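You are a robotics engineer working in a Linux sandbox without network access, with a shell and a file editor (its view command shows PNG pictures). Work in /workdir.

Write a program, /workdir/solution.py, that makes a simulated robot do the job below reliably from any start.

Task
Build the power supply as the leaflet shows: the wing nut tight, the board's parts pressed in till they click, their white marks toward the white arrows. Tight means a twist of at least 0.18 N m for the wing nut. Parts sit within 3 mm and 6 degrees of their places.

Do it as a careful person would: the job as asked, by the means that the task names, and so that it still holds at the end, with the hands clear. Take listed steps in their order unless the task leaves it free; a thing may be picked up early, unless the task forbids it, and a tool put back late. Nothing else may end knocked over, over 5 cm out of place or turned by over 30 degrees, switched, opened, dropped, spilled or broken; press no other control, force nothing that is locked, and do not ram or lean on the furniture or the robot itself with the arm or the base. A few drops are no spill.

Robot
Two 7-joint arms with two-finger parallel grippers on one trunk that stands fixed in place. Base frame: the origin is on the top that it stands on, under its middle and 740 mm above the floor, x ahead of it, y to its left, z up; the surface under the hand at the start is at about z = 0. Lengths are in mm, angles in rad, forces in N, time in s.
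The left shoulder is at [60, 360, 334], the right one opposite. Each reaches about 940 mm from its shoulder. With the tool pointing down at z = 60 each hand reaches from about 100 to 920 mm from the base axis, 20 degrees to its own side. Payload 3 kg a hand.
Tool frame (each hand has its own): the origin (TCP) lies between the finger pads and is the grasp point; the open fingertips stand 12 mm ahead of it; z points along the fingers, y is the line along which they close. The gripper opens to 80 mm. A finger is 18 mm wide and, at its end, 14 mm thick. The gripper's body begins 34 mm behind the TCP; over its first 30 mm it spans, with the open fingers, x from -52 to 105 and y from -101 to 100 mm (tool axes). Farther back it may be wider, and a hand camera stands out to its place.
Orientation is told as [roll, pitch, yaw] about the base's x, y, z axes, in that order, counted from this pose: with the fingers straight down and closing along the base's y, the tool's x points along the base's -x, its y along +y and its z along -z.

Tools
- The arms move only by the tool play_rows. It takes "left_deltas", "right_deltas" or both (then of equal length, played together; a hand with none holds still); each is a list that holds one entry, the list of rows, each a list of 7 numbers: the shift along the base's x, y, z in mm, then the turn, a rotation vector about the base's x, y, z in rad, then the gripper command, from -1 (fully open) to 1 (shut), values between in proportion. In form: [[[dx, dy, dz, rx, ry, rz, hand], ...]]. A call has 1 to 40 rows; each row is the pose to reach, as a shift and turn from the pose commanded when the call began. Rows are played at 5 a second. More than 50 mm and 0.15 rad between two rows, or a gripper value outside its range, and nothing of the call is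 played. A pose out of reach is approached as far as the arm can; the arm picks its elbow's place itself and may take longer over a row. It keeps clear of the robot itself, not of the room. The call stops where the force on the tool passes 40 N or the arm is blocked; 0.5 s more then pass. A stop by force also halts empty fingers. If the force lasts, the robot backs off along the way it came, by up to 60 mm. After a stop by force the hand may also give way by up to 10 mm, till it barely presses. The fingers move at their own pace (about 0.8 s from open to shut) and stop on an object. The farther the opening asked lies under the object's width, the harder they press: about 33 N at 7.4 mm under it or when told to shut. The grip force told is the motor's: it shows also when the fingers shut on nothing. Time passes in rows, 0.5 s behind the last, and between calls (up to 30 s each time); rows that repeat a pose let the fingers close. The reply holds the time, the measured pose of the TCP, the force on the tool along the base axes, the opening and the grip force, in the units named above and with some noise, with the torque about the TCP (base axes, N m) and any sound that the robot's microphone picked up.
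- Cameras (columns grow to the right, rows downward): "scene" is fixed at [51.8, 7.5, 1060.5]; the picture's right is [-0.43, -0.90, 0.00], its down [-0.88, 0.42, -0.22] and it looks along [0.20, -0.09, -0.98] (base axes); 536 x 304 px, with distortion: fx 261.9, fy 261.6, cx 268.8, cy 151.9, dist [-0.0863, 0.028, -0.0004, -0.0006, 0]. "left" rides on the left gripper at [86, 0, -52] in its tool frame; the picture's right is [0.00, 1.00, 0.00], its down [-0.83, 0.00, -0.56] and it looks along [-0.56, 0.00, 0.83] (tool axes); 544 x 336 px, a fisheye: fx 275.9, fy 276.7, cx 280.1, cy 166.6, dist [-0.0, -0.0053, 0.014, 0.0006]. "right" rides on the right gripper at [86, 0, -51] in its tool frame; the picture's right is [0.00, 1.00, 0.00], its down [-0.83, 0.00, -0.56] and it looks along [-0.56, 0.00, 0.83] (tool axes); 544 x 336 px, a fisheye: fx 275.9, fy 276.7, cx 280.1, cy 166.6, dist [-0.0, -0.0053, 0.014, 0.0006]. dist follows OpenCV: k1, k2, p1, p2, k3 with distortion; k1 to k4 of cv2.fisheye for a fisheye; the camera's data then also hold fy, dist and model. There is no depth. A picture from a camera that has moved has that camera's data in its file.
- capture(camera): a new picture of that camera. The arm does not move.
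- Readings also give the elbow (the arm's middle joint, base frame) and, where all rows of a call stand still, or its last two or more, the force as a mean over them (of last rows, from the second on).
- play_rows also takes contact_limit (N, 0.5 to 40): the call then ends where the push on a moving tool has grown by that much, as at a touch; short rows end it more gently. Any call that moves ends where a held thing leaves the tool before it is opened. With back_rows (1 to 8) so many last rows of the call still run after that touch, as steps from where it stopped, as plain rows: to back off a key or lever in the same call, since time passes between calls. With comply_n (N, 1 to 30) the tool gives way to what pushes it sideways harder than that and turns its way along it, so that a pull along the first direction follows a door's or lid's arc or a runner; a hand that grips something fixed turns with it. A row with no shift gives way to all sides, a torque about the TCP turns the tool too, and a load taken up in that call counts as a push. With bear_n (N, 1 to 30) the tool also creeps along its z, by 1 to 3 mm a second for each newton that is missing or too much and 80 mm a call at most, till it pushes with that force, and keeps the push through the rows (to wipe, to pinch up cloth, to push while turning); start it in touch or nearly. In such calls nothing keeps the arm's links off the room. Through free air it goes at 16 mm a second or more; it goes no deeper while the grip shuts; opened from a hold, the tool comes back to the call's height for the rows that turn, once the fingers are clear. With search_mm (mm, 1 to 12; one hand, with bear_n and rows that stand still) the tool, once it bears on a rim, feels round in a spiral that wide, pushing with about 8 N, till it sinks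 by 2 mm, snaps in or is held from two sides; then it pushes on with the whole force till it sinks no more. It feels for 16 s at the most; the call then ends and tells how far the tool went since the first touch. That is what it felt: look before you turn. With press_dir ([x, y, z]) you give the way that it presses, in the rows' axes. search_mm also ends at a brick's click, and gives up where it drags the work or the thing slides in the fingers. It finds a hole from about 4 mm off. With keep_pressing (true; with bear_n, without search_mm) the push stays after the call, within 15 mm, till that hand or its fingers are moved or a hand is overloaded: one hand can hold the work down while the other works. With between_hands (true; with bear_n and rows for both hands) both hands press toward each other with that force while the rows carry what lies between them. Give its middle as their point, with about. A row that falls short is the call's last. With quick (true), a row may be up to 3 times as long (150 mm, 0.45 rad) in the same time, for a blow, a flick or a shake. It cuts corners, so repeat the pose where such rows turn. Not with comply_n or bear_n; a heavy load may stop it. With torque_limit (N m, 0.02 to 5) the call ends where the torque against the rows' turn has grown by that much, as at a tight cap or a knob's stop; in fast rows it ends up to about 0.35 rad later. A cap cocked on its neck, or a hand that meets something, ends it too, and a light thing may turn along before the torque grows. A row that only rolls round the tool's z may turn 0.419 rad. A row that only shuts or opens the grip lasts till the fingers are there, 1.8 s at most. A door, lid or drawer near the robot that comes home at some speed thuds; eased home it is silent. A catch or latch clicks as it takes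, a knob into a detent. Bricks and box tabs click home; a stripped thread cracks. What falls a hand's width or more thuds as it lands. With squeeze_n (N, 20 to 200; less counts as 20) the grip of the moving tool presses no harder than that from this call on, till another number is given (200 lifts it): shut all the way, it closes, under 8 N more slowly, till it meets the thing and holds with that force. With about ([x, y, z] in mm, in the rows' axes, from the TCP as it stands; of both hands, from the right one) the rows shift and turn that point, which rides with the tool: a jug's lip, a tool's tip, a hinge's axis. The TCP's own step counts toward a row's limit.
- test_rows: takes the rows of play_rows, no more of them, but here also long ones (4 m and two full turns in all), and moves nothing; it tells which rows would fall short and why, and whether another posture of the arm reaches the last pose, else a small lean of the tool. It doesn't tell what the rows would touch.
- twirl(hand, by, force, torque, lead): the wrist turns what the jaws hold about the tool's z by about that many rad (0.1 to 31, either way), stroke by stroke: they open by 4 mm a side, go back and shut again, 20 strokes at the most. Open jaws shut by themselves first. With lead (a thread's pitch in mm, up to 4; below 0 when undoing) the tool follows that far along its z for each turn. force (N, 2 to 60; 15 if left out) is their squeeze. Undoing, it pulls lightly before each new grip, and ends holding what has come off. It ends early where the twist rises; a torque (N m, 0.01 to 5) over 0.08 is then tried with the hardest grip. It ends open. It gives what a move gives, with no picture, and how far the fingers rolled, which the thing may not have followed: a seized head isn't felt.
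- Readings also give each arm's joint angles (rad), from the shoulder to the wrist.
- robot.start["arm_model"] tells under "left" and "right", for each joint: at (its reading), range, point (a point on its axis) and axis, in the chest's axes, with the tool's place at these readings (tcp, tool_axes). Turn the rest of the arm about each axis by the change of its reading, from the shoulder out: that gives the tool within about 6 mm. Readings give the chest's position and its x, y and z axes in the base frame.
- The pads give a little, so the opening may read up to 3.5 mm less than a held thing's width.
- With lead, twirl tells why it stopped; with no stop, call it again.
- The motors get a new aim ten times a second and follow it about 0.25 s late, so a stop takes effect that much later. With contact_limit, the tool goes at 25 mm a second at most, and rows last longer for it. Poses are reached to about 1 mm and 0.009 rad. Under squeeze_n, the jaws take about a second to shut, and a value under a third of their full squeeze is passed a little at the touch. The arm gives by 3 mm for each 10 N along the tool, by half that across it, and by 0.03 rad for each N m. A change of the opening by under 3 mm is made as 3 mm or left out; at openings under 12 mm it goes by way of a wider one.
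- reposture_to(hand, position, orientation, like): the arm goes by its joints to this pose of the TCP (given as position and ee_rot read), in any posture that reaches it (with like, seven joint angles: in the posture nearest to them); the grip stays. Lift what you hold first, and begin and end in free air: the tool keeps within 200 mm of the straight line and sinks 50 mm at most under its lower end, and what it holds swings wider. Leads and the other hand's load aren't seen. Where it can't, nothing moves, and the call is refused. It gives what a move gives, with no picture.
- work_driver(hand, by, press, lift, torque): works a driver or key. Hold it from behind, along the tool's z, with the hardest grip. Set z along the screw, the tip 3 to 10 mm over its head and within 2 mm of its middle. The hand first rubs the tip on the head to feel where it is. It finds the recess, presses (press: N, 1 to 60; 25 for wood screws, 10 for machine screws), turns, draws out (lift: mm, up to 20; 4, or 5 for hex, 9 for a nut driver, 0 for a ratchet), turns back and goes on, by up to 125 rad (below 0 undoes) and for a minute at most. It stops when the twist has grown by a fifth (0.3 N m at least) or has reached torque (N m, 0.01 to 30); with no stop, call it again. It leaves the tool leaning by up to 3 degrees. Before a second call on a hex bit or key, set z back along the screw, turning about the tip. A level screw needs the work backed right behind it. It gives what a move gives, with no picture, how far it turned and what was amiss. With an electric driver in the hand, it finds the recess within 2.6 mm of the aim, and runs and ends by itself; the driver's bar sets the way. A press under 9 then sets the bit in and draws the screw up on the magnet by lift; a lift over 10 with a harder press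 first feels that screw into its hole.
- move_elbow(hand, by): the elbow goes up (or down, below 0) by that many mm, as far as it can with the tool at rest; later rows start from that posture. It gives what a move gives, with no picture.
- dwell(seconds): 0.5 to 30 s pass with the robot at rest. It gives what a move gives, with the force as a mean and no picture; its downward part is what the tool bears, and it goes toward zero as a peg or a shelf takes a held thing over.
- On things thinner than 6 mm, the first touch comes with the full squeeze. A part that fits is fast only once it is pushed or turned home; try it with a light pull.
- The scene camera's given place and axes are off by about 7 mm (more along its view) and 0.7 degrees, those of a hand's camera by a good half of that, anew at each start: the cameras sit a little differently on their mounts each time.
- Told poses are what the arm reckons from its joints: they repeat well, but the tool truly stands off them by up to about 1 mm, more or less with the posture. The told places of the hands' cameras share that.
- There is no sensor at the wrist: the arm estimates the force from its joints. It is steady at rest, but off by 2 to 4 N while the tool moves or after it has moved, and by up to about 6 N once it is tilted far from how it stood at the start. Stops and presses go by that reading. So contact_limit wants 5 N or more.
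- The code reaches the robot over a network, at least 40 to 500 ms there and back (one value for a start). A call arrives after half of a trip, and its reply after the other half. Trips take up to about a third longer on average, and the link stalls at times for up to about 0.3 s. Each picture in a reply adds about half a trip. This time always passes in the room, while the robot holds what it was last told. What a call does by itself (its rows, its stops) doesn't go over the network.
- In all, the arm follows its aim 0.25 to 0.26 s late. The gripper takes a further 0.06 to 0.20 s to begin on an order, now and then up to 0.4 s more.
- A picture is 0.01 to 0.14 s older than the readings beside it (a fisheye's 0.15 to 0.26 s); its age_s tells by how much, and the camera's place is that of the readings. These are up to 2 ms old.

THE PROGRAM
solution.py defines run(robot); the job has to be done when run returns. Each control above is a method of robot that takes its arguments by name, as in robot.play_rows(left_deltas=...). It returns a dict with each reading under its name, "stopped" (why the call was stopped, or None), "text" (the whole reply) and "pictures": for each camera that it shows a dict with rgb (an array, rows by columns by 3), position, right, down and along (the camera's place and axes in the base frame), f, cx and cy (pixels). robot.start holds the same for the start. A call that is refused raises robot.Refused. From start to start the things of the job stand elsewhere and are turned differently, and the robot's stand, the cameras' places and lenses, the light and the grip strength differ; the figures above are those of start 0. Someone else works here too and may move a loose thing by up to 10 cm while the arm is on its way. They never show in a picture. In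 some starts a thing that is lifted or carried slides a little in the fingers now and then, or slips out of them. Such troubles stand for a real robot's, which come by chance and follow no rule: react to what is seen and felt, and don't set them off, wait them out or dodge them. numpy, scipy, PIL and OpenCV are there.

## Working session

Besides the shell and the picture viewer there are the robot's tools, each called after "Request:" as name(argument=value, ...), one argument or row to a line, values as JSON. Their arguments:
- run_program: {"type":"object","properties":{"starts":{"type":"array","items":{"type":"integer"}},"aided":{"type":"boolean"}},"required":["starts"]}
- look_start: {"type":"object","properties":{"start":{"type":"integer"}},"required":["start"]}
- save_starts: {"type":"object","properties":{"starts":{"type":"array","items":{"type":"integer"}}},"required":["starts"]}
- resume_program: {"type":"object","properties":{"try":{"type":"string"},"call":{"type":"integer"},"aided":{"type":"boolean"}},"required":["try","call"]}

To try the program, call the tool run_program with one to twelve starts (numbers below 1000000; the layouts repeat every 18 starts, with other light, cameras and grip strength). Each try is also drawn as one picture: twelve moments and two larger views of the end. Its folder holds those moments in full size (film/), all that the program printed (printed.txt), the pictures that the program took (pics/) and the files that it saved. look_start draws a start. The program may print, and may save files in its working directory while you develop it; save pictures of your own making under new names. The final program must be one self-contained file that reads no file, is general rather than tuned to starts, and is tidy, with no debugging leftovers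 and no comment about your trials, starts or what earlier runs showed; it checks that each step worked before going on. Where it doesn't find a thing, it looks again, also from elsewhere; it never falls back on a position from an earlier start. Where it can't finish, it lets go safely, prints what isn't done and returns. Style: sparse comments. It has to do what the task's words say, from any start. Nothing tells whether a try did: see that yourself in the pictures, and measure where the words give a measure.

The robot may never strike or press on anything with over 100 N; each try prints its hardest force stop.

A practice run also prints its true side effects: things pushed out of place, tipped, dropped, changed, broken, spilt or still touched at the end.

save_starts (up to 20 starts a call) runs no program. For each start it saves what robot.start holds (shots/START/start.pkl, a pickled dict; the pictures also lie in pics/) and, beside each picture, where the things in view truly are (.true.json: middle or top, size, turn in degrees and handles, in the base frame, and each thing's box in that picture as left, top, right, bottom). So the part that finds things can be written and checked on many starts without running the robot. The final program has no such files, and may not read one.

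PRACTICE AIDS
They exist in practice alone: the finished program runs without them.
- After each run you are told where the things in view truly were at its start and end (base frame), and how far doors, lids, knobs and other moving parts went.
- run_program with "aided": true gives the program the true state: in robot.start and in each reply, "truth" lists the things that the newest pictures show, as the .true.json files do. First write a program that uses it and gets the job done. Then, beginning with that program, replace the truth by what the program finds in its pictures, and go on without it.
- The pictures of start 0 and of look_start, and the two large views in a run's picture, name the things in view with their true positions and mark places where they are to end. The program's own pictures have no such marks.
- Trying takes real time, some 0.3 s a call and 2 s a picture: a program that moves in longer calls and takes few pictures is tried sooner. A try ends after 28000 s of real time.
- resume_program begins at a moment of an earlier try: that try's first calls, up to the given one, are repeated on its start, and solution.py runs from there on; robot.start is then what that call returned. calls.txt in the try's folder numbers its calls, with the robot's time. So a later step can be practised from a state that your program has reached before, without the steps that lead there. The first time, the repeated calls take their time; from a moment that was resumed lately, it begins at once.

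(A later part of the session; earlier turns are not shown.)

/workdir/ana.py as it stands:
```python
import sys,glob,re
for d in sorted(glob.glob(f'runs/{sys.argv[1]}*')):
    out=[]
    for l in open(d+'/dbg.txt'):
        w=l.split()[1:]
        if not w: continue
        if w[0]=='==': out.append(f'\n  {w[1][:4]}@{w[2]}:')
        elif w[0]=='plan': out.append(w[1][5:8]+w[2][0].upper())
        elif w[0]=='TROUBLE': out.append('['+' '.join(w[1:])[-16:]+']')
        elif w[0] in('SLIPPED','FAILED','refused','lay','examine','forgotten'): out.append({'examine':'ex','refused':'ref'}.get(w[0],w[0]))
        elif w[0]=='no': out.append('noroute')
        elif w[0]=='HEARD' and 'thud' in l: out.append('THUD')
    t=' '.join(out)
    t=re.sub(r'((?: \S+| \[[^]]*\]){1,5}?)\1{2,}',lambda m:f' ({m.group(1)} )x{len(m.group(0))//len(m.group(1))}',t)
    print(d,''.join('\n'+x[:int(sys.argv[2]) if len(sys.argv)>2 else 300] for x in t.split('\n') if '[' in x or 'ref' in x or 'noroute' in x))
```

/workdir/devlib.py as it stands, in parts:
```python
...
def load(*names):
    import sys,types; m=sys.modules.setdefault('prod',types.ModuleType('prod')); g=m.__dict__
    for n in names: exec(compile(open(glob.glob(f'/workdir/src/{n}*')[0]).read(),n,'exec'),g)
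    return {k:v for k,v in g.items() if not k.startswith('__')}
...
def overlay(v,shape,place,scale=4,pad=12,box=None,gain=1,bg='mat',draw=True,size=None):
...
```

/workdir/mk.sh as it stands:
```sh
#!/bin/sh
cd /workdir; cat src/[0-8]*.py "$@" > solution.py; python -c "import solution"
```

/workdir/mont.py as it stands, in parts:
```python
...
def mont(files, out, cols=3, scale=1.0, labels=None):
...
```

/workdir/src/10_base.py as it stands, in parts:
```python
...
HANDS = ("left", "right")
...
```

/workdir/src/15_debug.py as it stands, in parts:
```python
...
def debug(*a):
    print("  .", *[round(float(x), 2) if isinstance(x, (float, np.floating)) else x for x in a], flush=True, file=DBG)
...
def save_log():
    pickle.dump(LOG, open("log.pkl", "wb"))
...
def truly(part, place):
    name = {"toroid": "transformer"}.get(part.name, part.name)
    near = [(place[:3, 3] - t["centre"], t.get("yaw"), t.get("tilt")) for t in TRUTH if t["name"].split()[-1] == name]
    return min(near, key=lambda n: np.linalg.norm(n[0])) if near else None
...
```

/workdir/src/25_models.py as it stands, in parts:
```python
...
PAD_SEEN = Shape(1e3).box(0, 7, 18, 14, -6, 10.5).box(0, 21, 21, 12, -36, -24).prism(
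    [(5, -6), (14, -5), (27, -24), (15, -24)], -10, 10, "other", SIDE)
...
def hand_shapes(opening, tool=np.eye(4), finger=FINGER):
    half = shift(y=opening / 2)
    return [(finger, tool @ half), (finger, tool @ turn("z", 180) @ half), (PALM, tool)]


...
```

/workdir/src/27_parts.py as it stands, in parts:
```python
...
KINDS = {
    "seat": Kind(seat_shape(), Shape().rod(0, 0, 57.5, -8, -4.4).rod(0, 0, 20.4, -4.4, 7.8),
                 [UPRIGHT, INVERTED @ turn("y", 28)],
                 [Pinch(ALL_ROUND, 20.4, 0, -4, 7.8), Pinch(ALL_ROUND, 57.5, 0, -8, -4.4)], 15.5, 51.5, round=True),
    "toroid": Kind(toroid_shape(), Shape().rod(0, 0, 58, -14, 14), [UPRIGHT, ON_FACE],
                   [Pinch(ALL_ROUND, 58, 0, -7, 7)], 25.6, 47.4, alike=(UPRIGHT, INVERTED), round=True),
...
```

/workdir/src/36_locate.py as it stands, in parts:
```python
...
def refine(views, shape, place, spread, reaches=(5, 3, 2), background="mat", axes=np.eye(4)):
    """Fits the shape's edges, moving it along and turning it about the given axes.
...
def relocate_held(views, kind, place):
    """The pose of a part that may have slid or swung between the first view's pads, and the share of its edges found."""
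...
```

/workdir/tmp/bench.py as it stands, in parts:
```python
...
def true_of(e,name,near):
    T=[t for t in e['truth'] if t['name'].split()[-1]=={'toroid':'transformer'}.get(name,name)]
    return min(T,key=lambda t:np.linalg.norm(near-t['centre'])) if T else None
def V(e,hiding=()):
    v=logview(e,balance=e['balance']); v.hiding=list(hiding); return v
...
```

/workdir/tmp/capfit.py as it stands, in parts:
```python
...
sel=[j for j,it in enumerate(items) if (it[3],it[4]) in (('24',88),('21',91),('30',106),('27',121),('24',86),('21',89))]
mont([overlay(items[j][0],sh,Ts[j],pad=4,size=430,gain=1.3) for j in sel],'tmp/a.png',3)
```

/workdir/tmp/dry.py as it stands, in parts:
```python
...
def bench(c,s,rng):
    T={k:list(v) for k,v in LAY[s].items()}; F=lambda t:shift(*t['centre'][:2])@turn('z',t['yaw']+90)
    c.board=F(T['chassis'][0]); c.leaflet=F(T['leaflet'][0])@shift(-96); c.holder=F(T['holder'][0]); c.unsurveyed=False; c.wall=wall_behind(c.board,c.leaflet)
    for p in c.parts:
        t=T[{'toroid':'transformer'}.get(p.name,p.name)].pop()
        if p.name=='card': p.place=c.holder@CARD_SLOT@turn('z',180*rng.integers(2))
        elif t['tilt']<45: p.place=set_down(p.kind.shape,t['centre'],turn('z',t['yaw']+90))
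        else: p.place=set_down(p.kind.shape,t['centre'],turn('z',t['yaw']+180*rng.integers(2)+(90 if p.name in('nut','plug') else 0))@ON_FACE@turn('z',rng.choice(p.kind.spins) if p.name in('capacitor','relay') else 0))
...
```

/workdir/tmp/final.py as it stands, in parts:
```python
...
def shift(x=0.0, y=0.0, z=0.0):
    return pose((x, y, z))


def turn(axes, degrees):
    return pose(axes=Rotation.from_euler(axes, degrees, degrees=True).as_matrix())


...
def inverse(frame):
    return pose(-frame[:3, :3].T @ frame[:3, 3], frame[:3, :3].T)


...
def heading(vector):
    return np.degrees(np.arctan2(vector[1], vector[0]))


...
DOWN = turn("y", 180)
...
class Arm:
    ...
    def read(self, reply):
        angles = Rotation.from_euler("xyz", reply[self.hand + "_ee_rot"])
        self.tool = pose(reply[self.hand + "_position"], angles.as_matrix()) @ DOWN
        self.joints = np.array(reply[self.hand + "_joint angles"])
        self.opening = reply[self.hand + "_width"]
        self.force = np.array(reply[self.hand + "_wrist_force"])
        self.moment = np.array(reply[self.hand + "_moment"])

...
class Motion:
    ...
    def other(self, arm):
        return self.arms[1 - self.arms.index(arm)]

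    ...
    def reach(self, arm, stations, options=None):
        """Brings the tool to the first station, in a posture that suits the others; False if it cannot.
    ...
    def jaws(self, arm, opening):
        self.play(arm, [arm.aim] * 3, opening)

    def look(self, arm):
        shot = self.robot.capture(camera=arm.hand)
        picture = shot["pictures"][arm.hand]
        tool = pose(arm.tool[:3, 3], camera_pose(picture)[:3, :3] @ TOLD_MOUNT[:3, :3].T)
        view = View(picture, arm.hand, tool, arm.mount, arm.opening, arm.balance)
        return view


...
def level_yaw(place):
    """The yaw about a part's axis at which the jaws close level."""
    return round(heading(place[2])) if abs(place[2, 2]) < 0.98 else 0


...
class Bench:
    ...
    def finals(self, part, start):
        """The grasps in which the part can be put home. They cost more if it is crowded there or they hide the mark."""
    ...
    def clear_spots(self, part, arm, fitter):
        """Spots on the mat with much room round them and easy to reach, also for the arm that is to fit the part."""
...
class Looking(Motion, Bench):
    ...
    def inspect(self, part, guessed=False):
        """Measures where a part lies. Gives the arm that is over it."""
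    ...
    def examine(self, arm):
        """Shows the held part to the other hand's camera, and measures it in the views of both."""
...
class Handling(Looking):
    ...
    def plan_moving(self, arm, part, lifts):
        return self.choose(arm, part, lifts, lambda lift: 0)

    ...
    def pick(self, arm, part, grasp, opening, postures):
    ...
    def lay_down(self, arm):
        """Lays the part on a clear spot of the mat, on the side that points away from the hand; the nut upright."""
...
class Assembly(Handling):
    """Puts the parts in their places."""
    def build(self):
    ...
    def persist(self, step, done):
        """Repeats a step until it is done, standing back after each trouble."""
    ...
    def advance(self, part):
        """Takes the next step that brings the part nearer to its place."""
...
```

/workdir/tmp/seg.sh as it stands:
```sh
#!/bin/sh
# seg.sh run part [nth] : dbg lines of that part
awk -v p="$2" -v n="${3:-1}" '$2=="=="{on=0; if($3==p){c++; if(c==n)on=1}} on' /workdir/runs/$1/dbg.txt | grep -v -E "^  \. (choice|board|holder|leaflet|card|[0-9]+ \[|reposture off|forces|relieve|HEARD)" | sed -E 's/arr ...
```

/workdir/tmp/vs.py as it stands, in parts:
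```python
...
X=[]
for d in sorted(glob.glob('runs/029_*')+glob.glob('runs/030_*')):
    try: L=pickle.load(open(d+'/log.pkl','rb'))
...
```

```bash
cd /workdir && cat > tmp/dd.py <<'E'
exec(open('tmp/bench.py').read())
L=pickle.load(open('runs/030_start21/log.pkl','rb'))
k=KINDS['disc']
for i in (41,42,43,44):
    e=L[i]; v=V(e); P=v.tool@e['load'][0][1]; t=true_of(e,'disc',P[:3,3])
    f,sh=refine([v],k.shape,P,(0.3,.2,1.5,.01,.03,.003),(6,3,2),'other',v.tool)
    Q,s2=relocate_held([v],k,P); print(i,round(sh,2),round(s2,2),P[:3,3]-t['centre'],Q[:3,3]-t['centre'])
e=L[45]; w=V(e,hand_shapes(L[44]['opening'],v.tool,PAD_SEEN)); Q,s2=relocate_held([v,w],k,P); print(s2,Q[:3,3]-t['centre'])
E
python tmp/dd.py; sed -n 1,40p tmp/cl.py
```

```text
41 0.92 0.92 [-0.38 -0.32 -0.27] [-0.41  0.32 -0.58]
42 0.46 0.93 [-0.67  0.96  4.65] [-0.29  0.49 -0.45]
43 0.5 0.92 [-0.11  0.7   6.09] [-0.07  0.34  0.03]
44 0.43 0.88 [0.16 0.33 5.69] [ 0.05  0.35 -0.35]
0.9158187742440871 [ 0.05  0.43 -0.29]
exec(open('tmp/bench.py').read())
import multiprocessing as mp
def helds():
    for d in sorted(glob.glob('runs/027*')):
        if d.endswith('start8'): continue
        L=pickle.load(open(d+'/log.pkl','rb')); cnt={}
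        for i,e in enumerate(L):
            l=e['load'][HANDS.index(e['hand'])]
            if l and e['tag'].split()[0] in('pick','fit','handover'):
                P=e['tool']@l[1]; t=true_of(e,l[0],P[:3,3]); key=(l[0],e['tag'],e['hand']); cnt[key]=cnt.get(key,0)+1
                if t and cnt[key]<=2 and min(abs(lean(P)-t['tilt']),abs(180-lean(P)-t['tilt']))<5:
                    off=t['centre']-P[:3,3]+(P[:3,0]*2.2 if l[0]=='card' else 0)
                    off-=e['tool'][:3,1]*(off@e['tool'][:3,1])
                    yield d.split('start')[1],i,e,l[0],shift(*off)@P
def one(x):
    s,i,e,n,P=x; v=V(e); k=KINDS[n]
    F,sh=refine([v],k.shape,P,(.3,.2,1.5,.01,.03,.003),(6,3,2),'other',v.tool)
    Q,sq=relocate_held([v],k,P)
    T=inverse(v.tool); ang=lambda A,B:np.degrees(np.arccos(min(A[:3,2]@B[:3,2],1)))
    return s,i,n,sh,sq,(T@F-T@P)[:3,3],ang(F,P),(T@Q-T@P)[:3,3],ang(Q,P),np.linalg.norm((Q-F)[:3,3])+ang(Q,F)/3
if __name__=='__main__':
    with mp.Pool(2) as pool: R=pool.map(one,list(helds()),1)
    pickle.dump(R,open('tmp/cl.pkl','wb'))
    for n in KINDS:
        r=[x for x in R if x[2]==n]
        print(n,len(r),'share',np.percentile([x[3] for x in r],[0,50]),'fit dxz mean/sd',np.mean([x[5][::2] for x in r],0),np.std([x[5][::2] for x in r],0),'ang',np.max([x[6] for x in r]).round(1),'reloc',np.mean([x[7][::2] for x in r],0),np.std([x[7][::2] for x in r],0))
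        for x in r:
            if x[3]<.45 or x[4]>x[3]+.08 and x[9]>2: print('   ',x[0],x[1],np.round(x[3:5],2),x[5].round(1),x[6].round(),x[7].round(1),x[8].round())
```

```bash
cd /workdir && cat > exp4.py <<'E'


import traceback, resource
def spin_error(part, place):
    return (heading(place[:, 0]) - truly(part, place)[1] - 90 + 180) % 360 - 180
def drills(c):
    c.persist(c.survey, lambda: c.first_views)
    named = lambda n: [p for p in c.parts if p.name == n]
    holder = lambda: next((a for a in c.arms if a.load), None)
    cap = named("capacitor")[0]
    debug("==", "capacitor")
    c.persist(lambda: c.advance(cap), lambda: holder() and holder().load.spins_freely and not holder().load.doubtful)
    for want in (90, -95, 30, -60):
        try:
            c.lay_down(holder())
            arm = c.inspect(cap)
            G = [g for g in c.finals(cap, level_yaw(cap.place)) if abs((heading(inverse(g.tool)[:, 0]) - want + 180) % 360 - 180) < 16]
            for g in G: g.cost = min(g.cost, 3)
            for arm in (arm, c.other(arm)):
                choice = c.plan_moving(arm, cap, G)
                if choice: break
            with suppress(Trouble):
                c.pick(arm, cap, *choice)
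            debug("DRILL picked", want, heading(arm.load.held[:, 0]), spin_error(cap, arm.tool @ arm.load.held))
            arm.load.held = arm.load.held @ turn("z", 8 * np.sign(want))
            c.examine(arm)
            c.look(arm)
            debug("DRILL examined", want, arm.load.doubtful, spin_error(cap, arm.tool @ arm.load.held))
        except Exception:
            debug(traceback.format_exc())
            c.persist(lambda: c.advance(cap), lambda: holder() and holder().load.spins_freely and not holder().load.doubtful)
    c.persist(lambda: c.advance(cap), lambda: cap.fitted is not None)
    knob = named("knob")[0]
    debug("==", "knob")
    c.persist(lambda: c.advance(knob), holder)
    c.board = shift(25, -50) @ c.board @ turn("z", 6)
    c.persist(lambda: c.advance(knob), lambda: knob.fitted is not None)
    card = named("card")[0]
    debug("==", "card")
    c.persist(lambda: c.advance(card), holder)
    arm = holder()
    for spot in c.clear_spots(card, arm, arm)[:60:2]:
        if c.reach(arm, [shift(*spot[:2], 130) @ turn("z", 30) @ turn("x", 15) @ DOWN]): break
    arm.load = None
    c.jaws(arm, 40)
    c.persist(lambda: c.advance(card), lambda: card.fitted is not None)
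def run(robot):
    t0=time.time(); c=Assembly(robot)
    leaflet=[t["centre"][:2] for t in robot.start["truth"] if "leaflet" in t["name"]][0]
    try:
        c.build() if min(np.abs(np.subtract(leaflet,p)).max() for p in ((617,-35),(681,-72)))<3 else drills(c)
    except Exception: print(traceback.format_exc())
    finally:
        save_log()
    print('end',time.time()-t0,time.process_time(),c.reply['time'],resource.getrusage(resource.RUSAGE_SELF).ru_maxrss//1024)
E
./mk.sh exp4.py && python fin.py tmp/final.py; free -m
```

```text
lines 2524 unused [] long []
odds_table {'row'}
               total        used        free      shared  buff/cache   available
Mem:            3984         373        3254          13         595        3611
Swap:              0           0           0
```

Request:
run_program(
  starts=[10,17,1,4,7,12],
  aided=true,
)

```text
start 10: the program ran to its end; ended at 1352 s after 689 calls; force stops 0; side effects: none; picture: runs/031_start10/film.png
truly, at the start (base frame, mm): transformer seat middle [289.0, 243.0, 8.0], turned 62.0 degrees; toroid transformer middle [307.0, 341.0, 14.0], turned -161.0 degrees; clamp disc middle [457.0, 49.0, 8.0], turned 3.0 degrees; wing nut middle [610.0, 217.0, 7.0], turned 166.0 degrees; can capacitor middle [147.0, -120.0, 13.0], turned 42.0 degrees; can capacitor middle [434.0, -301.0, 13.0], turned -147.0 degrees; regulator card middle [247.0, -361.0, 35.0], turned -60.0 degrees; heat sink middle [406.0, -243.0, 11.0], turned -11.0 degrees; cartridge fuse middle [504.0, -272.0, 5.0], turned 175.0 degrees; plug-in relay middle [242.0, -232.0, 14.0], turned 61.0 degrees; pointer knob middle [448.0, -169.0, 10.0], turned -166.0 degrees; terminal plug middle [452.0, -506.0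, 8.0], turned -44.0 degrees; power supply leaflet middle [617.0, -35.0, 133.0], turned -90.0 degrees; parts holder middle [264.0, -384.0, 11.0], turned -60.0 degrees; power supply chassis middle [335.0, -30.0, 30.0], turned -90.0 degrees
truly, at the end (base frame, mm): transformer seat middle [336.0, 82.0, 16.0], turned -88.0 degrees; toroid transformer middle [336.0, 81.0, 26.0], turned 50.0 degrees; clamp disc middle [336.0, 82.0, 41.0], turned -25.0 degrees; wing nut middle [335.0, 82.0, 57.0], turned 127.0 degrees; can capacitor middle [371.0, -48.0, 40.0], turned -90.0 degrees; can capacitor middle [371.0, 4.0, 40.0], turned -90.0 degrees; regulator card middle [369.0, -100.0, 41.0], turned -90.0 degrees; heat sink middle [371.0, -154.0, 31.0], turned 90.0 degrees; cartridge fuse middle [299.0, 5.0, 30.0], turned -90.0 degrees; plug-in relay middle [299.0, -48.0, 36.0], turned -90.0 degrees; pointer knob middle [299.0, -100.0, 35.0], turned -89.0 degrees; terminal plug middle [299.0, -154.0, 31.0], turned -90.0 degrees
The power supply is built.
end 929.3621973991394 183.391343385 1352.2 407

start 17: the program ran to its end; ended at 1846 s after 971 calls; force stops 0; side effects: none; picture: runs/031_start17/film.png
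truly, at the start (base frame, mm): transformer seat middle [548.0, 364.0, 8.0], turned 52.0 degrees; toroid transformer middle [190.0, 65.0, 14.0], turned 58.0 degrees; clamp disc middle [407.0, 184.0, 8.0], turned 60.0 degrees; wing nut middle [502.0, 115.0, 7.0], turned 100.0 degrees; can capacitor middle [531.0, -111.0, 13.0], turned -102.0 degrees; can capacitor middle [580.0, -485.0, 13.0], turned -127.0 degrees; regulator card middle [353.0, -365.0, 35.0], turned -82.0 degrees; heat sink middle [254.0, -250.0, 11.0], turned 84.0 degrees; cartridge fuse middle [437.0, -440.0, 5.0], turned 13.0 degrees; plug-in relay middle [441.0, -330.0, 14.0], turned 150.0 degrees; pointer knob middle [189.0, -481.0, 10.0], turned -47.0 degrees; terminal plug middle [541.0, -240.0, 8.0], turned 134.0 degrees; power supply leaflet middle [681.0, -72.0, 133.0], turned -90.0 degrees; parts holder middle [360.0, -392.0, 11.0], turned -82.0 degrees; power supply chassis middle [385.0, -80.0, 30.0], turned -90.0 degrees
truly, at the end (base frame, mm): transformer seat middle [386.0, 32.0, 16.0], turned -36.0 degrees; toroid transformer middle [387.0, 32.0, 26.0], turned 2.0 degrees; clamp disc middle [386.0, 32.0, 41.0], turned 2.0 degrees; wing nut middle [385.0, 32.0, 57.0], turned 126.0 degrees; can capacitor middle [421.0, -98.0, 40.0], turned -91.0 degrees; regulator card middle [419.0, -150.0, 41.0], turned -91.0 degrees; heat sink middle [421.0, -204.0, 31.0], turned -90.0 degrees; cartridge fuse middle [349.0, -45.0, 30.0], turned 90.0 degrees; plug-in relay middle [349.0, -98.0, 36.0], turned -91.0 degrees; pointer knob middle [349.0, -150.0, 35.0], turned -89.0 degrees; terminal plug middle [349.0, -204.0, 31.0], turned -91.0 degrees
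The power supply is built.
end 1194.7219915390015 278.775185219 1845.9 485

start 1: the program ran to its end; ended at 887 s after 430 calls; force stops 0; side effects: none; picture: runs/031_start1/film.png
truly, at the start (base frame, mm): transformer seat middle [465.0, 452.0, 8.0], turned 172.0 degrees; toroid transformer middle [196.0, 138.0, 14.0], turned -172.0 degrees; clamp disc middle [427.0, 262.0, 8.0], turned 26.0 degrees; wing nut middle [607.0, 292.0, 7.0], turned 82.0 degrees; can capacitor middle [607.0, -318.0, 13.0], turned -22.0 degrees; can capacitor middle [516.0, -355.0, 13.0], turned -137.0 degrees; regulator card middle [400.0, -265.0, 35.0], turned -98.0 degrees; heat sink middle [372.0, -451.0, 11.0], turned 170.0 degrees; cartridge fuse middle [255.0, -150.0, 5.0], turned 30.0 degrees; plug-in relay middle [266.0, -375.0, 14.0], turned 73.0 degrees; pointer knob middle [530.0, -259.0, 10.0], turned 169.0 degrees; terminal plug middle [530.0, -163.0, 8.0], turned 162.0 degrees; parts holder middle [399.0, -293.0, 11.0], turned -98.0 degrees; power supply leaflet middle [662.0, 2.0, 133.0], turned -89.0 degrees; power supply chassis middle [385.0, 20.0, 30.0], turned -90.0 degrees
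truly, at the end (base frame, mm): transformer seat middle [465.0, 452.0, 8.0], turned 172.0 degrees; toroid transformer middle [196.0, 138.0, 14.0], turned -172.0 degrees; clamp disc middle [427.0, 262.0, 8.0], turned 26.0 degrees; wing nut middle [607.0, 292.0, 7.0], turned 82.0 degrees; can capacitor middle [607.0, -318.0, 13.0], turned -22.0 degrees; can capacitor middle [421.0, 54.0, 40.0], turned -86.0 degrees; regulator card middle [320.0, -1049.0, 3.0], turned -140.0 degrees; heat sink middle [372.0, -451.0, 11.0], turned 170.0 degrees; cartridge fuse middle [255.0, -150.0, 5.0], turned 30.0 degrees; plug-in relay middle [266.0, -375.0, 14.0], turned 73.0 degrees; pointer knob middle [349.0, -50.0, 35.0], turned -90.0 degrees; terminal plug middle [530.0, -163.0, 8.0], turned 162.0 degrees; parts holder middle [399.0, -293.0, 11.0], turned -98.0 degrees
Traceback (most recent call last):
  File "solution.py", line 2646, in run
    c.build() if min(np.abs(np.subtract(leaflet,p)).max() for p in ((617,-35),(681,-72)))<3 else drills(c)
                                                                                                 ~~~~~~^^^
  File "solution.py", line 2641, in drills
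    c.persist(lambda: c.advance(card), lambda: card.fitted is not None)
    ~~~~~~~~~^^^^^^^^^^^^^^^^^^^^^^^^^^^^^^^^^^^^^^^^^^^^^^^^^^^^^^^^^^
  File "solution.py", line 2404, in persist
    step()
    ~~~~^^
  File "solution.py", line 2641, in <lambda>
    c.persist(lambda: c.advance(card), lambda: card.fitted is not None)
                      ~~~~~~~~~^^^^^^
  File "solution.py", line 2416, in advance
    return self.search(part) if part.place is None else self.fetch(part)
           ~~~~~~~~~~~^^^^^^
  File "solution.py", line 1987, in search
    raise Failure("it is nowhere to be seen")
<run_path>.Failure: it is nowhere to be seen

end 704.0291180610657 194.963234853 886.0 745

start 4: the program ran to its end; ended at 914 s after 434 calls; force stops 0; side effects: none; picture: runs/031_start4/film.png
truly, at the start (base frame, mm): transformer seat middle [400.0, 422.0, 8.0], turned -179.0 degrees; toroid transformer middle [259.0, 367.0, 14.0], turned -52.0 degrees; clamp disc middle [375.0, 259.0, 8.0], turned -73.0 degrees; wing nut middle [218.0, -11.0, 7.0], turned 73.0 degrees; can capacitor middle [526.0, -177.0, 13.0], turned 146.0 degrees; can capacitor middle [520.0, 8.0, 13.0], turned 159.0 degrees; regulator card middle [346.0, -266.0, 35.0], turned -83.0 degrees; heat sink middle [592.0, -216.0, 11.0], turned -62.0 degrees; cartridge fuse middle [540.0, -403.0, 5.0], turned 98.0 degrees; plug-in relay middle [504.0, -132.0, 14.0], turned 96.0 degrees; pointer knob middle [502.0, -314.0, 10.0], turned 92.0 degrees; terminal plug middle [259.0, -197.0, 8.0], turned 52.0 degrees; power supply leaflet middle [672.0, 55.0, 133.0], turned -90.0 degrees; parts holder middle [352.0, -293.0, 11.0], turned -83.0 degrees; power supply chassis middle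 [385.0, 20.0, 30.0], turned -90.0 degrees
truly, at the end (base frame, mm): transformer seat middle [400.0, 422.0, 8.0], turned -179.0 degrees; toroid transformer middle [259.0, 367.0, 14.0], turned -52.0 degrees; clamp disc middle [375.0, 259.0, 8.0], turned -73.0 degrees; wing nut middle [218.0, -11.0, 7.0], turned 73.0 degrees; can capacitor middle [421.0, 54.0, 40.0], turned -90.0 degrees; regulator card middle [223.0, -1012.0, 6.0], turned 61.0 degrees; pointer knob middle [349.0, -50.0, 35.0], turned -93.0 degrees; terminal plug middle [259.0, -197.0, 8.0], turned 52.0 degrees; power supply chassis middle [385.0, 20.0, 30.0], turned -90.0 degrees; power supply leaflet middle [672.0, 55.0, 133.0], turned -90.0 degrees; parts holder middle [352.0, -293.0, 11.0], turned -83.0 degrees
Traceback (most recent call last):
  File "solution.py", line 2646, in run
    c.build() if min(np.abs(np.subtract(leaflet,p)).max() for p in ((617,-35),(681,-72)))<3 else drills(c)
                                                                                                 ~~~~~~^^^
  File "solution.py", line 2641, in drills
    c.persist(lambda: c.advance(card), lambda: card.fitted is not None)
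    ~~~~~~~~~^^^^^^^^^^^^^^^^^^^^^^^^^^^^^^^^^^^^^^^^^^^^^^^^^^^^^^^^^^
  File "solution.py", line 2404, in persist
    step()
    ~~~~^^
  File "solution.py", line 2641, in <lambda>
    c.persist(lambda: c.advance(card), lambda: card.fitted is not None)
                      ~~~~~~~~~^^^^^^
  File "solution.py", line 2416, in advance
    return self.search(part) if part.place is None else self.fetch(part)
           ~~~~~~~~~~~^^^^^^
  File "solution.py", line 1987, in search
    raise Failure("it is nowhere to be seen")
<run_path>.Failure: it is nowhere to be seen

end 805.3342196941376 248.116765011 913.2 734

start 7: the program ran to its end; ended at 970 s after 476 calls; force stops 0; side effects: none; picture: runs/031_start7/film.png
truly, at the start (base frame, mm): transformer seat middle [318.0, 323.0, 8.0], turned -49.0 degrees; toroid transformer middle [511.0, 280.0, 14.0], turned 80.0 degrees; clamp disc middle [520.0, 19.0, 8.0], turned -156.0 degrees; wing nut middle [406.0, 229.0, 7.0], turned 41.0 degrees; can capacitor middle [520.0, -375.0, 13.0], turned 55.0 degrees; can capacitor middle [211.0, 0.0, 13.0], turned -83.0 degrees; regulator card middle [422.0, -278.0, 35.0], turned -93.0 degrees; heat sink middle [535.0, -186.0, 11.0], turned 18.0 degrees; cartridge fuse middle [292.0, -335.0, 5.0], turned 38.0 degrees; plug-in relay middle [464.0, -274.0, 18.0], turned -7.0 degrees; pointer knob middle [621.0, -328.0, 10.0], turned -149.0 degrees; terminal plug middle [291.0, -387.0, 8.0], turned 120.0 degrees; power supply leaflet middle [674.0, 0.0, 133.0], turned -90.0 degrees; power supply chassis middle [385.0, 20.0, 30.0], turned -90.0 degrees; parts holder middle [423.0, -306.0, 11.0], turned -93.0 degrees
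truly, at the end (base frame, mm): transformer seat middle [318.0, 323.0, 8.0], turned -49.0 degrees; toroid transformer middle [511.0, 280.0, 14.0], turned 80.0 degrees; clamp disc middle [520.0, 19.0, 8.0], turned -156.0 degrees; wing nut middle [406.0, 229.0, 7.0], turned 41.0 degrees; can capacitor middle [520.0, -375.0, 13.0], turned 55.0 degrees; can capacitor middle [421.0, 54.0, 40.0], turned -88.0 degrees; regulator card middle [419.0, -50.0, 41.0], turned -90.0 degrees; heat sink middle [535.0, -186.0, 11.0], turned 18.0 degrees; cartridge fuse middle [292.0, -335.0, 5.0], turned 38.0 degrees; plug-in relay middle [464.0, -274.0, 18.0], turned -7.0 degrees; pointer knob middle [349.0, -50.0, 35.0], turned -90.0 degrees; terminal plug middle [291.0, -387.0, 8.0], turned 120.0 degrees; power supply chassis middle [385.0, 20.0, 30.0], turned -90.0 degrees; power supply leaflet middle [674.0, 0.0, 133.0], turned -90.0 degrees; parts holder middle [423.0, -306.0, 11.0], turned -93.0 degrees
end 761.3880896568298 206.200314784 969.7 561

start 12: the program ran to its end; ended at 1104 s after 485 calls; force stops 0; side effects: none; picture: runs/031_start12/film.png
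truly, at the start (base frame, mm): transformer seat middle [470.0, 257.0, 8.0], turned 76.0 degrees; toroid transformer middle [147.0, 75.0, 14.0], turned -115.0 degrees; clamp disc middle [305.0, 338.0, 8.0], turned 49.0 degrees; wing nut middle [305.0, 224.0, 7.0], turned -91.0 degrees; can capacitor middle [405.0, -196.0, 13.0], turned 121.0 degrees; can capacitor middle [403.0, -269.0, 13.0], turned 99.0 degrees; regulator card middle [307.0, -267.0, 35.0], turned -90.0 degrees; heat sink middle [207.0, -125.0, 11.0], turned -81.0 degrees; cartridge fuse middle [251.0, -306.0, 5.0], turned -82.0 degrees; plug-in relay middle [448.0, 80.0, 14.0], turned 104.0 degrees; pointer knob middle [417.0, -381.0, 10.0], turned 138.0 degrees; terminal plug middle [446.0, -35.0, 8.0], turned 164.0 degrees; power supply leaflet middle [617.0, -26.0, 133.0], turned -92.0 degrees; power supply chassis middle [335.0, 20.0, 30.0], turned -90.0 degrees
truly, at the end (base frame, mm): transformer seat middle [470.0, 257.0, 8.0], turned 76.0 degrees; toroid transformer middle [147.0, 75.0, 14.0], turned -115.0 degrees; clamp disc middle [305.0, 338.0, 8.0], turned 49.0 degrees; wing nut middle [305.0, 224.0, 7.0], turned -91.0 degrees; can capacitor middle [405.0, -196.0, 13.0], turned 121.0 degrees; can capacitor middle [371.0, 54.0, 40.0], turned -88.0 degrees; regulator card middle [307.0, -267.0, 35.0], turned -90.0 degrees; heat sink middle [207.0, -125.0, 11.0], turned -81.0 degrees; cartridge fuse middle [251.0, -306.0, 5.0], turned -82.0 degrees; plug-in relay middle [448.0, 80.0, 14.0], turned 104.0 degrees; pointer knob middle [474.0, -731.0, 10.0], turned 5.0 degrees; terminal plug middle [446.0, -35.0, 8.0], turned 164.0 degrees; power supply chassis middle [335.0, 20.0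, 30.0], turned -90.0 degrees; parts holder middle [310.0, -295.0, 11.0], turned -90.0 degrees
Traceback (most recent call last):
  File "solution.py", line 2646, in run
    c.build() if min(np.abs(np.subtract(leaflet,p)).max() for p in ((617,-35),(681,-72)))<3 else drills(c)
                                                                                                 ~~~~~~^^^
  File "solution.py", line 2632, in drills
    c.persist(lambda: c.advance(knob), lambda: knob.fitted is not None)
    ~~~~~~~~~^^^^^^^^^^^^^^^^^^^^^^^^^^^^^^^^^^^^^^^^^^^^^^^^^^^^^^^^^^
  File "solution.py", line 2404, in persist
    step()
    ~~~~^^
  File "solution.py", line 2632, in <lambda>
    c.persist(lambda: c.advance(knob), lambda: knob.fitted is not None)
                      ~~~~~~~~~^^^^^^
  File "solution.py", line 2416, in advance
    return self.search(part) if part.place is None else self.fetch(part)
           ~~~~~~~~~~~^^^^^^
  File "solution.py", line 1987, in search
    raise Failure("it is nowhere to be seen")
<run_path>.Failure: it is nowhere to be seen

end 967.7709593772888 381.95422087 1103.9 775
```

```bash
cd /workdir; F='reposture off\|choice\|locate\|astray None'; grep -h "DRILL" runs/031_start{1,4,7,12}/dbg.txt; for s in 1 4 7 12; do grep -h "spin \|fitted" runs/031_start$s/dbg.txt | tail -12 | cut -c1-150; echo; done; tmp/seg.sh 031_start12 knob 1 200 | grep -v "$F" | head -30; grep -n "def clear_spots" -A18 src/60_bench.py
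```

```text
  . DRILL picked 90 90.0 -1.2
  . DRILL examined 90 False 0.65
  . DRILL picked -95 -90.0 -0.38
  . DRILL examined -95 False -4.19
  . DRILL picked 30 30.0 -0.63
  . DRILL examined 30 False 2.49
  . DRILL picked -60 -60.0 0.6
  . DRILL examined -60 False -4.48
  . DRILL picked 90 90.0 -1.79
  . DRILL examined 90 False 0.8
  . DRILL picked -95 -90.0 0.5
  . DRILL examined -95 False -0.37
  . DRILL picked 30 30.0 -0.47
  . DRILL examined 30 False 3.25
  . DRILL picked -60 -60.0 -0.22
  . DRILL examined -60 False -0.15
  . DRILL picked 90 90.0 -2.19
  . DRILL examined 90 False -0.11
  . DRILL picked -95 -90.0 -1.28
  . DRILL examined -95 False -0.45
  . DRILL picked 30 30.0 -1.6
  . DRILL examined 30 False 2.98
  . DRILL picked -60 -60.0 -1.09
  . DRILL examined -60 False -2.65
  . DRILL picked 90 90.0 -2.09
  . DRILL examined 90 False 2.86
    debug("DRILL picked", want, heading(arm.load.held[:, 0]), spin_error(cap, arm.tool @ arm.load.held))
  . DRILL picked 30 30.0 -0.22
  . DRILL examined 30 False 0.31
  . DRILL picked -60 -60.0 -0.12
  . DRILL examined -60 False -0.02
  . spin False -0.0 -1.68 88.89
  . spin False 0.87 42.46 -183.09
  . spin False 0.5 -5.19 -259.57
  . spin False 0.58 8.38 -81.84
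  . spin False 0.58 2.9 -87.35
  . fitted 0.8 0.61 6.17 [-0.12  0.21  0.57  0.73  0.12  1.93] (array([0.06, 0.15, 0.19]), -86.0, 0)
  . fitted 0.81 0.77 4.47 [-0.64  0.42 -0.12 -0.77 -0.56  3.82] (array([0.06, 0.15, 0.19]), -86.0, 0)
  . spin True -1.0 -0.02 -190.66
  . spin True -1.0 0.04 -84.29
  . spin True -1.0 0.06 -90.17
  . spin True -1.0 -0.04 -90.22
  . fitted 0.85 0.66 0.71 [-0.   -0.04 -0.66 -0.23  0.17 -0.59] (array([0.08, 0.15, 0.69]), -90.0, 0)

  . spin False 0.0 1.82 -237.88
  . spin False -0.0 -2.07 0.44
  . spin False 0.87 2.16 -269.24
  . spin False 0.5 -1.95 12.92
  . spin False 0.5 -6.44 -96.5
  . spin False 0.5 -6.1 -96.08
  . fitted 0.91 0.78 1.53 [-0.27  0.44  0.58  1.15 -0.04  0.7 ] (array([ 0.08, -0.26, -0.39]), -90.0, 0)
  . spin True -0.5 1.83 -265.92
  . spin True -0.47 -0.04 -83.77
  . spin True -0.47 -0.74 -90.74
  . spin True -0.48 0.26 -89.97
  . fitted 0.91 0.28 1.25 [ 0.1   0.05 -0.26 -0.08  0.19 -0.9 ] (array([0.  , 0.7 , 0.49]), -93.0, 0)

  . spin False -0.0 -1.18 -0.62
  . spin False 0.87 5.15 -265.56
  . spin False 0.5 -5.28 55.54
  . spin False 0.54 0.98 -89.31
  . spin False 0.54 -4.91 -95.83
  . fitted 0.84 0.68 4.08 [-0.21  0.46  0.45  0.33 -0.35  0.81] (array([-0.52,  0.76, -0.49]), -88.0, 0)
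  . spin True -1.0 -0.23 -149.09
  . spin True -1.0 0.08 -84.13
  . spin True -1.0 -0.0 -90.58
  . spin True -1.0 -0.29 -90.89
  . fitted 0.75 0.37 1.11 [-0.02  0.15 -0.34  0.42  0.72  0.59] (array([-0.02,  0.17,  0.49]), -90.0, 0)
  . fitted 0.7 0.57 0.82 [-0.36 -0.11  0.43 -0.01  0.58  0.58] (array([ 2.02, -0.02,  0.16]), -90.0, 0)

  . spin True -0.87 -0.84 -91.99
  . spin False 0.0 -1.91 -77.98
  . spin True -1.0 0.07 4.32
  . spin False 0.87 -56.41 -56.59
  . spin False 0.5 -2.59 57.36
  . spin False 0.5 -9.02 -98.99
  . spin False 0.5 -29.17 -119.57
  . spin False 0.54 -21.42 -111.57
  . spin False 0.54 -14.49 -104.47
  . fitted 0.8 0.39 3.47 [-0.14  0.23  0.28 -0.17 -0.92  1.77] (array([ 0.41, -0.09, -0.16]), -88.0, 0)
  . spin True -1.0 -0.18 -221.79
  . spin True -1.0 -0.03 -84.06

== knob
inspect knob 2 0.9 2.8 [416.8 -380.9 10.3 ] 0.0 (([-0.1, 0.0, 0.3 ]), 138.0, 0)
plan plan_fitting right (0, 0, 0) [-0. 0. 2.4] 0.0 36.5
close_in 26 0.9 2.5 [0.3 0.4 0.0 0.0 0.2 0.4] (([-0.0, -0.4, 0.3]), 138.0, 0)
close_in 0 0.9 1.5 [0.4 0.5 -0.2 0. 0.6 0.4] (([-0.0, -0.6, 0.0]), 138.0, 0)
close_in None 0.8 0.9 [0.2 0.5 0.0 0.0 0.8 0.5] (([0.0, -0.4, 0.3]), 138.0, 0)
grip 23.5 23.5 [1.2 -0.0 0.1 -0.0 0.2 -0.1] 40.2
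spin True -1.0 -0.1 -221.7
load 23.5 0.9 0.9 [-0.0 0.1 -0.2] 0.4 [-0.4 0.2 -0.0] 0.3 (([0.6, 0.2, 0.1]), 138.0, 0)
spin True -1.0 -0.0 -84.0
load 23.5 0.9 0.9 [-0.0 -0.0 0.0] 0.1 [0.5 -0.0 -0.3 ] 0.1 (([-0.0, 0.0, 0.9]), -84.0, 1)
SLIPPED ['heard: thud', 'stopped (right hand): the held thing left the tool; the commanded pose is now the measured one'] [380.3 -757.2 383.8]
TROUBLE it slipped out of the jaws
new spot [378. 69. 28.] 0.1
inspect knob 2 0.3 -1.3 [353.9 62.3 64.4] 163.5 (([-120.0, 793.3, 54.4]), 5.0, 180)
forgotten toroid
new spot [378. 69. 28.] 0.1
inspect knob 2 0.2 -0.9 [368.5 76.3 36.9] 90.7 (([-105.4, 807.3, 26.9]), 5.0, 180)
inspect knob 2 0.4 -0.4 [147.5 74.6 16.5] 176.4 (([-326.4, 805.6, 6.5]), 5.0, 180)
new spot [378. 69. 28.] 0.1
inspect knob 2 0.3 -0.9 [369.2 78.8 40.3] 49.7 (([-104.7, 809.8, 30.3]), 5.0, 180)
inspect knob 2 0.4 -0.1 [147.5 74.2 16.5] 176.9 (([-326.4, 805.2, 6.5]), 5.0, 180)
187:    def clear_spots(self, part, arm, fitter):
188-        """Spots on the mat with much room round them and easy to reach, also for the arm that is to fit the part."""
189-        spots = grid(np.arange(160, 561, 20.0), np.arange(-500, 501, 20.0), [10])
190-        room = np.min([shape.distance(place, spots + (0, 0, z)) for shape, place in self.things(part) + FIXTURES
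191-                       for z in (-5, 60)], 0)
192-        awkward = 0.5 * np.maximum(spots[:, 0] + 220 - self.wall[0, 3], 0) + self.random.uniform(0, 8, len(spots))
193-        for each in (arm, fitter):
194-            away = np.linalg.norm(spots[:, :2] - each.shoulder[:2], axis=1)
195-            awkward += 0.4 * np.maximum(380 - away, 0) + 0.05 * np.maximum(away - 520, 0) + 0.4 * np.maximum(away - 680, 0)
196-        return spots[np.argsort(awkward - np.minimum(room, 110)), :2]
197-
198-
199-WALL = Shape(1e3).box(100, 0, 200, 3000, 0, 2000)
200-CLUTTER = Shape(1e3).box(300, 0, 700, 1400, 0, 60)
201-UNKNOWN_ROOM = [(Shape(1e3).box(700, 0, 600, 3000, 0, 275), np.eye(4)), (CLUTTER, np.eye(4)), (WALL, shift(680))]
202-
```

```bash
cd /workdir && F='reposture off\|choice\|locate\|astray None'; for s in 1 7; do tmp/seg.sh 031_start$s card 1 170 | grep -v "$F" | head -40; done; python ana.py 031 2>&1 | head -40
```

```text
== card
inspect card 2 0.8 2.7 [402.1 -265.2 34.9] 0.1 (([2.1, -0.2 , -0.0]), -98.0, 2)
plan plan_fitting right (1, 180, -20) [1.2 -0. 8.2] 2.1 57
close_in 26 0.8 4.1 [0.2 -0.0 -0.4 -0. -0.1 0.2] (([2.3, -0.2, -0.5]), -98.0, 2)
close_in 0 0.7 5.5 [2.1 -0.1 1.0 -0.1 -0.2 0.4] (([4.2, -0.6, 1.0]), -98.0, 2)
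close_in None 0.5 5.3 [3.0 0.0 1.5 0.6 -0.5 -1.1 ] (([5.2, -0.6, 1.5]), -98.0, 2)
grip 43.4 44 [0.9 0.3 -0.7 1.3 0.2 0.9] 42.3
load 43.4 0.9 0.9 [-0.1 -0.0 1.0] 0.4 [-0.1 -0.0 1.0] 0.6 (([5.2, -0.9, 0.8]), -98.0, 2)
new spot [354. -60. 8.] 0.1
new spot [354. -60. 8.] 0.1
new spot [354. -60. 8.] 0.1
== card
inspect card 2 0.7 2.5 [424.4 -278.1 34.7] 0.3 (([2.4, -0.1, -0.2]), -93.0, 2)
plan plan_fitting right (0, 90, 0) [-0. -0. 19.5] 0.0 14.7
close_in 26 0.6 0.4 [0.6 -0.1 0.1 -0.0 -0.9 -1.9] (([3.1, -0.3, -0.1]), -93.0, 2)
close_in 0 0.7 0.6 [-0.3 -0.1 -0.0 0.0 -0.3 0.8] (([2.1, -0.2, -0.2]), -93.0, 2)
close_in None 0.8 0.5 [-0.2 -0.2 0.5 0.0 -1.1 0.9] (([2.2, -0.3, 0.3]), -93.0, 2)
grip 0.8 1.7 [0.4 0.5 -0.5 0.6 0.2 -0.2] 40.1
load 0.8 0.7 0.7 [0.0 0.2 0.1] 0.7 [0.6 0.2 -0.3] 0.9 (([1.5, -0.5, -0.2]), -93.0, 0)
refused right [1.5 0.2 -0.9 2.5 0.8 0.2 -0.8] [1.1 -0.0 -0.4 2.2 0.7 -0.1 0.1] [-2.0 -0.1 -0.0 2.0 -0.0 1.2 0.0] [118.7]
new spot [159. 129. 18.] 0.4
new spot [354. -63. 8.] 0.1
new spot [429. -270. 8.] 0.1
new spot [177. 93. 50.] 0.1
inspect card 2 0.7 5.4 [151.4 132.0 4.5] 90.5 (([-0.6 , 1.0, 1.5]), -32.0, 90)
inspect card 2 0.7 4.7 [151.5 131.9 5.3] 90.2 (([-0.4, 0.9, 2.3]), -32.0, 90)
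plan plan_handover left (1, 180, -90) [8.5 -0. -7. ] 0.8 57
close_in 26 0.6 3.2 [0.0 -0.5 0.2 0.0 0.1 0.1 ] (([-0.1, 0.4, 2.3]), -32.0, 90)
close_in 0 0.7 4.6 [0.3 -0.6 -0.0 -0.0 -0.1 0.4] (([0.0, 0.5, 2.7]), -32.0, 90)
close_in None 0.7 3.9 [0.4 -0.7 -0.1 0.2 -0.2 1.0] (([0.1, 0.6, 2.8]), -32.0, 90)
grip 42.8 44 [0.3 0.2 -0.0 -0.6 0.1 -0.2] 40.3
load 42.8 0.9 0.9 [-0.0 0.2 -0.1] 0.2 [-0.1 0.2 -0.0] 0.3 (([0.1, 0.9, 2.9]), -32.0, 90)
handover 3.0 (0, 90, 0) [-0. -0. 19.5] 0.0 [330.4 10.6 171.0]
load 42.8 0.8 0.8 [-0.0 0. 0.0] 0.1 [-1.1 0.2 0.8] 0.5 (([1.1, 2.0, 1.5]), 1.0, 55)
close_in 26 0.8 0.2 [-0.7 -0.3 0.5 0.6 0.0 0.6] (([1.3, 1.1, 1.2]), 1.0, 55)
close_in 0 0.6 0.4 [-0.8 -0.3 0.4 0.4 0.4 0.5] (([1.2, 1.1, 1.0]), 1.0, 55)
close_in None 0.7 0.2 [-1.0 -0.8 1.1 0.1 1.0 0.7] (([1.9, 0.5, 1.1]), 1.0, 55)
grip 0.8 1.7 [0.0 -0.2 -0.7 -0.6 0.4 -0.2] 40.3
marks [0. 0. 0.]
load 0.8 0.6 0.6 [-0.0 0.1 0.2] 0.4 [-0.0 0.1 0.3] 0.6 (([1.7, 1.4, 0.7]), 1.0, 55)
load 0.8 0.7 0.7 [-0.0 -0.0 -0.0] 0.4 [-0.1 -0.1 -0.0] 0.4 (([2.5, -1.4, -0.0]), -90.0, 1)
load 0.8 0.6 0.6 [0.0 0.0 -0.1] 0.5 [0.1 0.0 -0.2] 0.5 (([2.8, -0.5, 0.4]), -90.0, 1)
touch 6.9 [0.1 0.0] [0.2 0.6 1.5] ["stopped in row 5 (right hand): the force on the tool changed by as much as was asked; the commanded pose now lies on the row's line, a
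search 0.4 [0.5 0.7] [1.7 -0.7 2.4] ['the right tool went since the first touch: [-0.8, -0.3, -6.4]', 'heard: snap', 'stopped in row 4 (right hand): it sank and bears aga
press -0.0 [0.4 -0.0] [-4.2 -8.7 29.7] 0.8 []
fitted 0.7 0.5 0.8 [-0.3 -0.1 0.4 -0.0 0.5 0.5] (([2.0, -0.0, 0.1]), -90.0, 0)
Traceback (most recent call last):
  File "/workdir/ana.py", line 7, in <module>
    if w[0]=='==': out.append(f'\n  {w[1][:4]}@{w[2]}:')
                                                ~^^^
IndexError: list index out of range
```

```bash
cd /workdir && F='reposture off\|choice\|locate\|astray None'; tmp/seg.sh 031_start4 card 1 170 | grep -v "$F" | head -9; sed -n 120,197p src/55_motion.py; cat > tmp/ex.py <<'E'
exec(open('tmp/bench.py').read())
X=[]
for d in sorted(glob.glob('runs/031_*')+glob.glob('runs/030_*')):
    try: L=pickle.load(open(d+'/log.pkl','rb'))
    except Exception: continue
    for i,e in enumerate(L[:-1]):
        if e['tag']=='examine capacitor' and L[i+1]['tag']==e['tag'] and L[i+1]['hand']!=e['hand']:
            l=e['load'][HANDS.index(e['hand'])]
            if l and l[1][2,2]<-.9:
                P=e['tool']@l[1]; X.append((d[5:],i,e,L[i+1],P,true_of(e,'capacitor',P[:3,3])))
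pickle.dump(X,open('tmp/ex.pkl','wb')); print(len(X))
ims=[]
for s,i,e,m,P,t in X[-16:]:
    v=V(m); Q=P@turn('z',t['yaw']+90-heading(P[:,0]))
    ims.append(overlay(v,KINDS['capacitor'].shape,inverse(v.camera)@Q,pad=10,size=260,gain=1.3))
mont(ims,'tmp/a.png',8)
E
python tmp/ex.py
```

```text
== card
inspect card 2 0.8 1.8 [348.2 -265.1 34.3] 0.8 (([2.2, 0.8, -0.6]), -83.0, 2)
plan plan_fitting right (1, 180, -20) [1.2 -0. 8.2] 2.1 57
close_in 26 0.8 4.1 [-0.0 -0.3 0.0 0.3 -0.1 0.1] (([2.2 , 0.5, -0.6]), -83.0, 2)
close_in 0 0.8 5.5 [0.9 -0.1 0.8 0.7 -0.4 -0.0] (([3.1, 0.8, 0.1]), -83.0, 2)
close_in None 0.9 5.7 [1.8 -0.2 1.4 0.7 -0.6 0.0] (([4.1, 0.9, 0.7]), -83.0, 2)
grip 43.2 44 [0.8 0.0 -0.9 -0.0 0.1 -0.1] 37.8
load 43.2 0.8 0.8 [-0.0 0.0 0.3] 1.1 [0.0 0.1 0.3] 1.4 (([4.3 , 0.1, 0.7]), -83.0, 2)
new spot [354. -63. 8.] 0.1
            return [goal]
        trees = [[(ends[0], None)], [(ends[1], None)]]
        for attempt in range(1200):
            grown, target = trees[attempt % 2], trees[1 - attempt % 2]
            wish = np.clip(self.random.normal(ends[0] + self.random.random() * (ends[1] - ends[0]),
                                              0.3 + attempt / 400), arm.low + 0.1, arm.high - 0.1)
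            near = min(grown, key=lambda node: np.sum((node[0] - wish) ** 2))
            node = (near[0] + (wish - near[0]) * min(1, 0.7 / np.abs(wish - near[0]).max()), near)
            if not free(near[0], node[0]):
                continue
            grown.append(node)
            across = min(target, key=lambda other: np.sum((other[0] - node[0]) ** 2))
            if free(node[0], across[0]):
                head, tail = (node, across) if attempt % 2 == 0 else (across, node)
                way = lineage(head)[::-1] + lineage(tail)
                short = [0]
                while short[-1] < len(way) - 1:
                    here = short[-1]
                    short.append(next(k for k in range(len(way) - 1, here, -1)
                                      if k == here + 1 or free(way[here], way[k])))
                return [way[k] for k in short[1:]]
        return None

    def travel(self, arm, goal, target=None):
        """Goes to a posture through free air; False if there is no way."""
        for _ in range(3):
            way = self.route(arm, goal)
            if way is None:
                debug("no route", arm.joints, goal)
                return False
            stops = np.vstack([np.linspace(first, last, int(np.abs((last - first) * SWING).max()) + 2)[1:]
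                               for first, last in zip([arm.joints] + way, way)])
            if all(self.reposture(arm, joints, target if k == len(stops) - 1 else None)
                   for k, joints in enumerate(stops)):
                return True
        return False

    def reposture(self, arm, joints, target=None, splits=1):
        target = arm.tool_at(joints) if target is None else target
        axes = (target @ DOWN)[:3, :3]
        angles = [np.arctan2(axes[2, 1], axes[2, 2]), -np.arcsin(np.clip(axes[2, 0], -1, 1)), np.arctan2(axes[1, 0], axes[0, 0])]
        try:
            self.call("reposture_to", hand=arm.hand, position=target[:3, 3].tolist(),
                      orientation=[float(angle) for angle in angles], like=joints.tolist())
        except Refusal:
            debug("refused", arm.hand, arm.joints, joints, self.other(arm).joints, self.clearance(arm, joints))
            arm.refused += [joints] * (splits == 0)
            return (splits > 0 and self.reposture(arm, (arm.joints + joints) / 2, None, splits - 1)
                    and self.reposture(arm, joints, target, splits - 1))
        arrived = gap(arm.tool, target)[0] < 4 and not self.reply["stopped"]
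        (not arrived or np.abs(arm.joints - joints).max() > 0.2) and debug("reposture off", arm.hand, self.reply["stopped"], gap(arm.tool, target), arm.joints - joints, joints)
        arm.aim = target if arrived else arm.tool
        if self.reply["stopped"]:
            raise Trouble("the arm met something on its way")
        return arrived

    def reach(self, arm, stations, options=None):
        """Brings the tool to the first station, in a posture that suits the others; False if it cannot.

        The other arm makes way, unless it holds something."""
        mate, tried = self.other(arm), []
        options = self.postures(arm, stations, mate.joints if mate.load else None) if options is None else options
        if options and not mate.load:
            self.park(mate, stations[0][:3, 3])
        for _, joints in options:
            if len(tried) < 3 and all(np.abs(joints - old).max() > 0.8 for old in tried):
                if self.travel(arm, joints, stations[0]):
                    return True
                tried.append(joints)
        return False

    def park(self, arm, spot=np.zeros(3)):
        """Takes the arm out of the way of the other one, which is to work at that spot."""
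        goal = arm.parking(spot)
        if np.abs(arm.joints - goal).max() > 0.2 and not self.travel(arm, goal):
            self.glide(arm, shift(z=60) @ arm.aim)
            self.travel(arm, goal)

20
```

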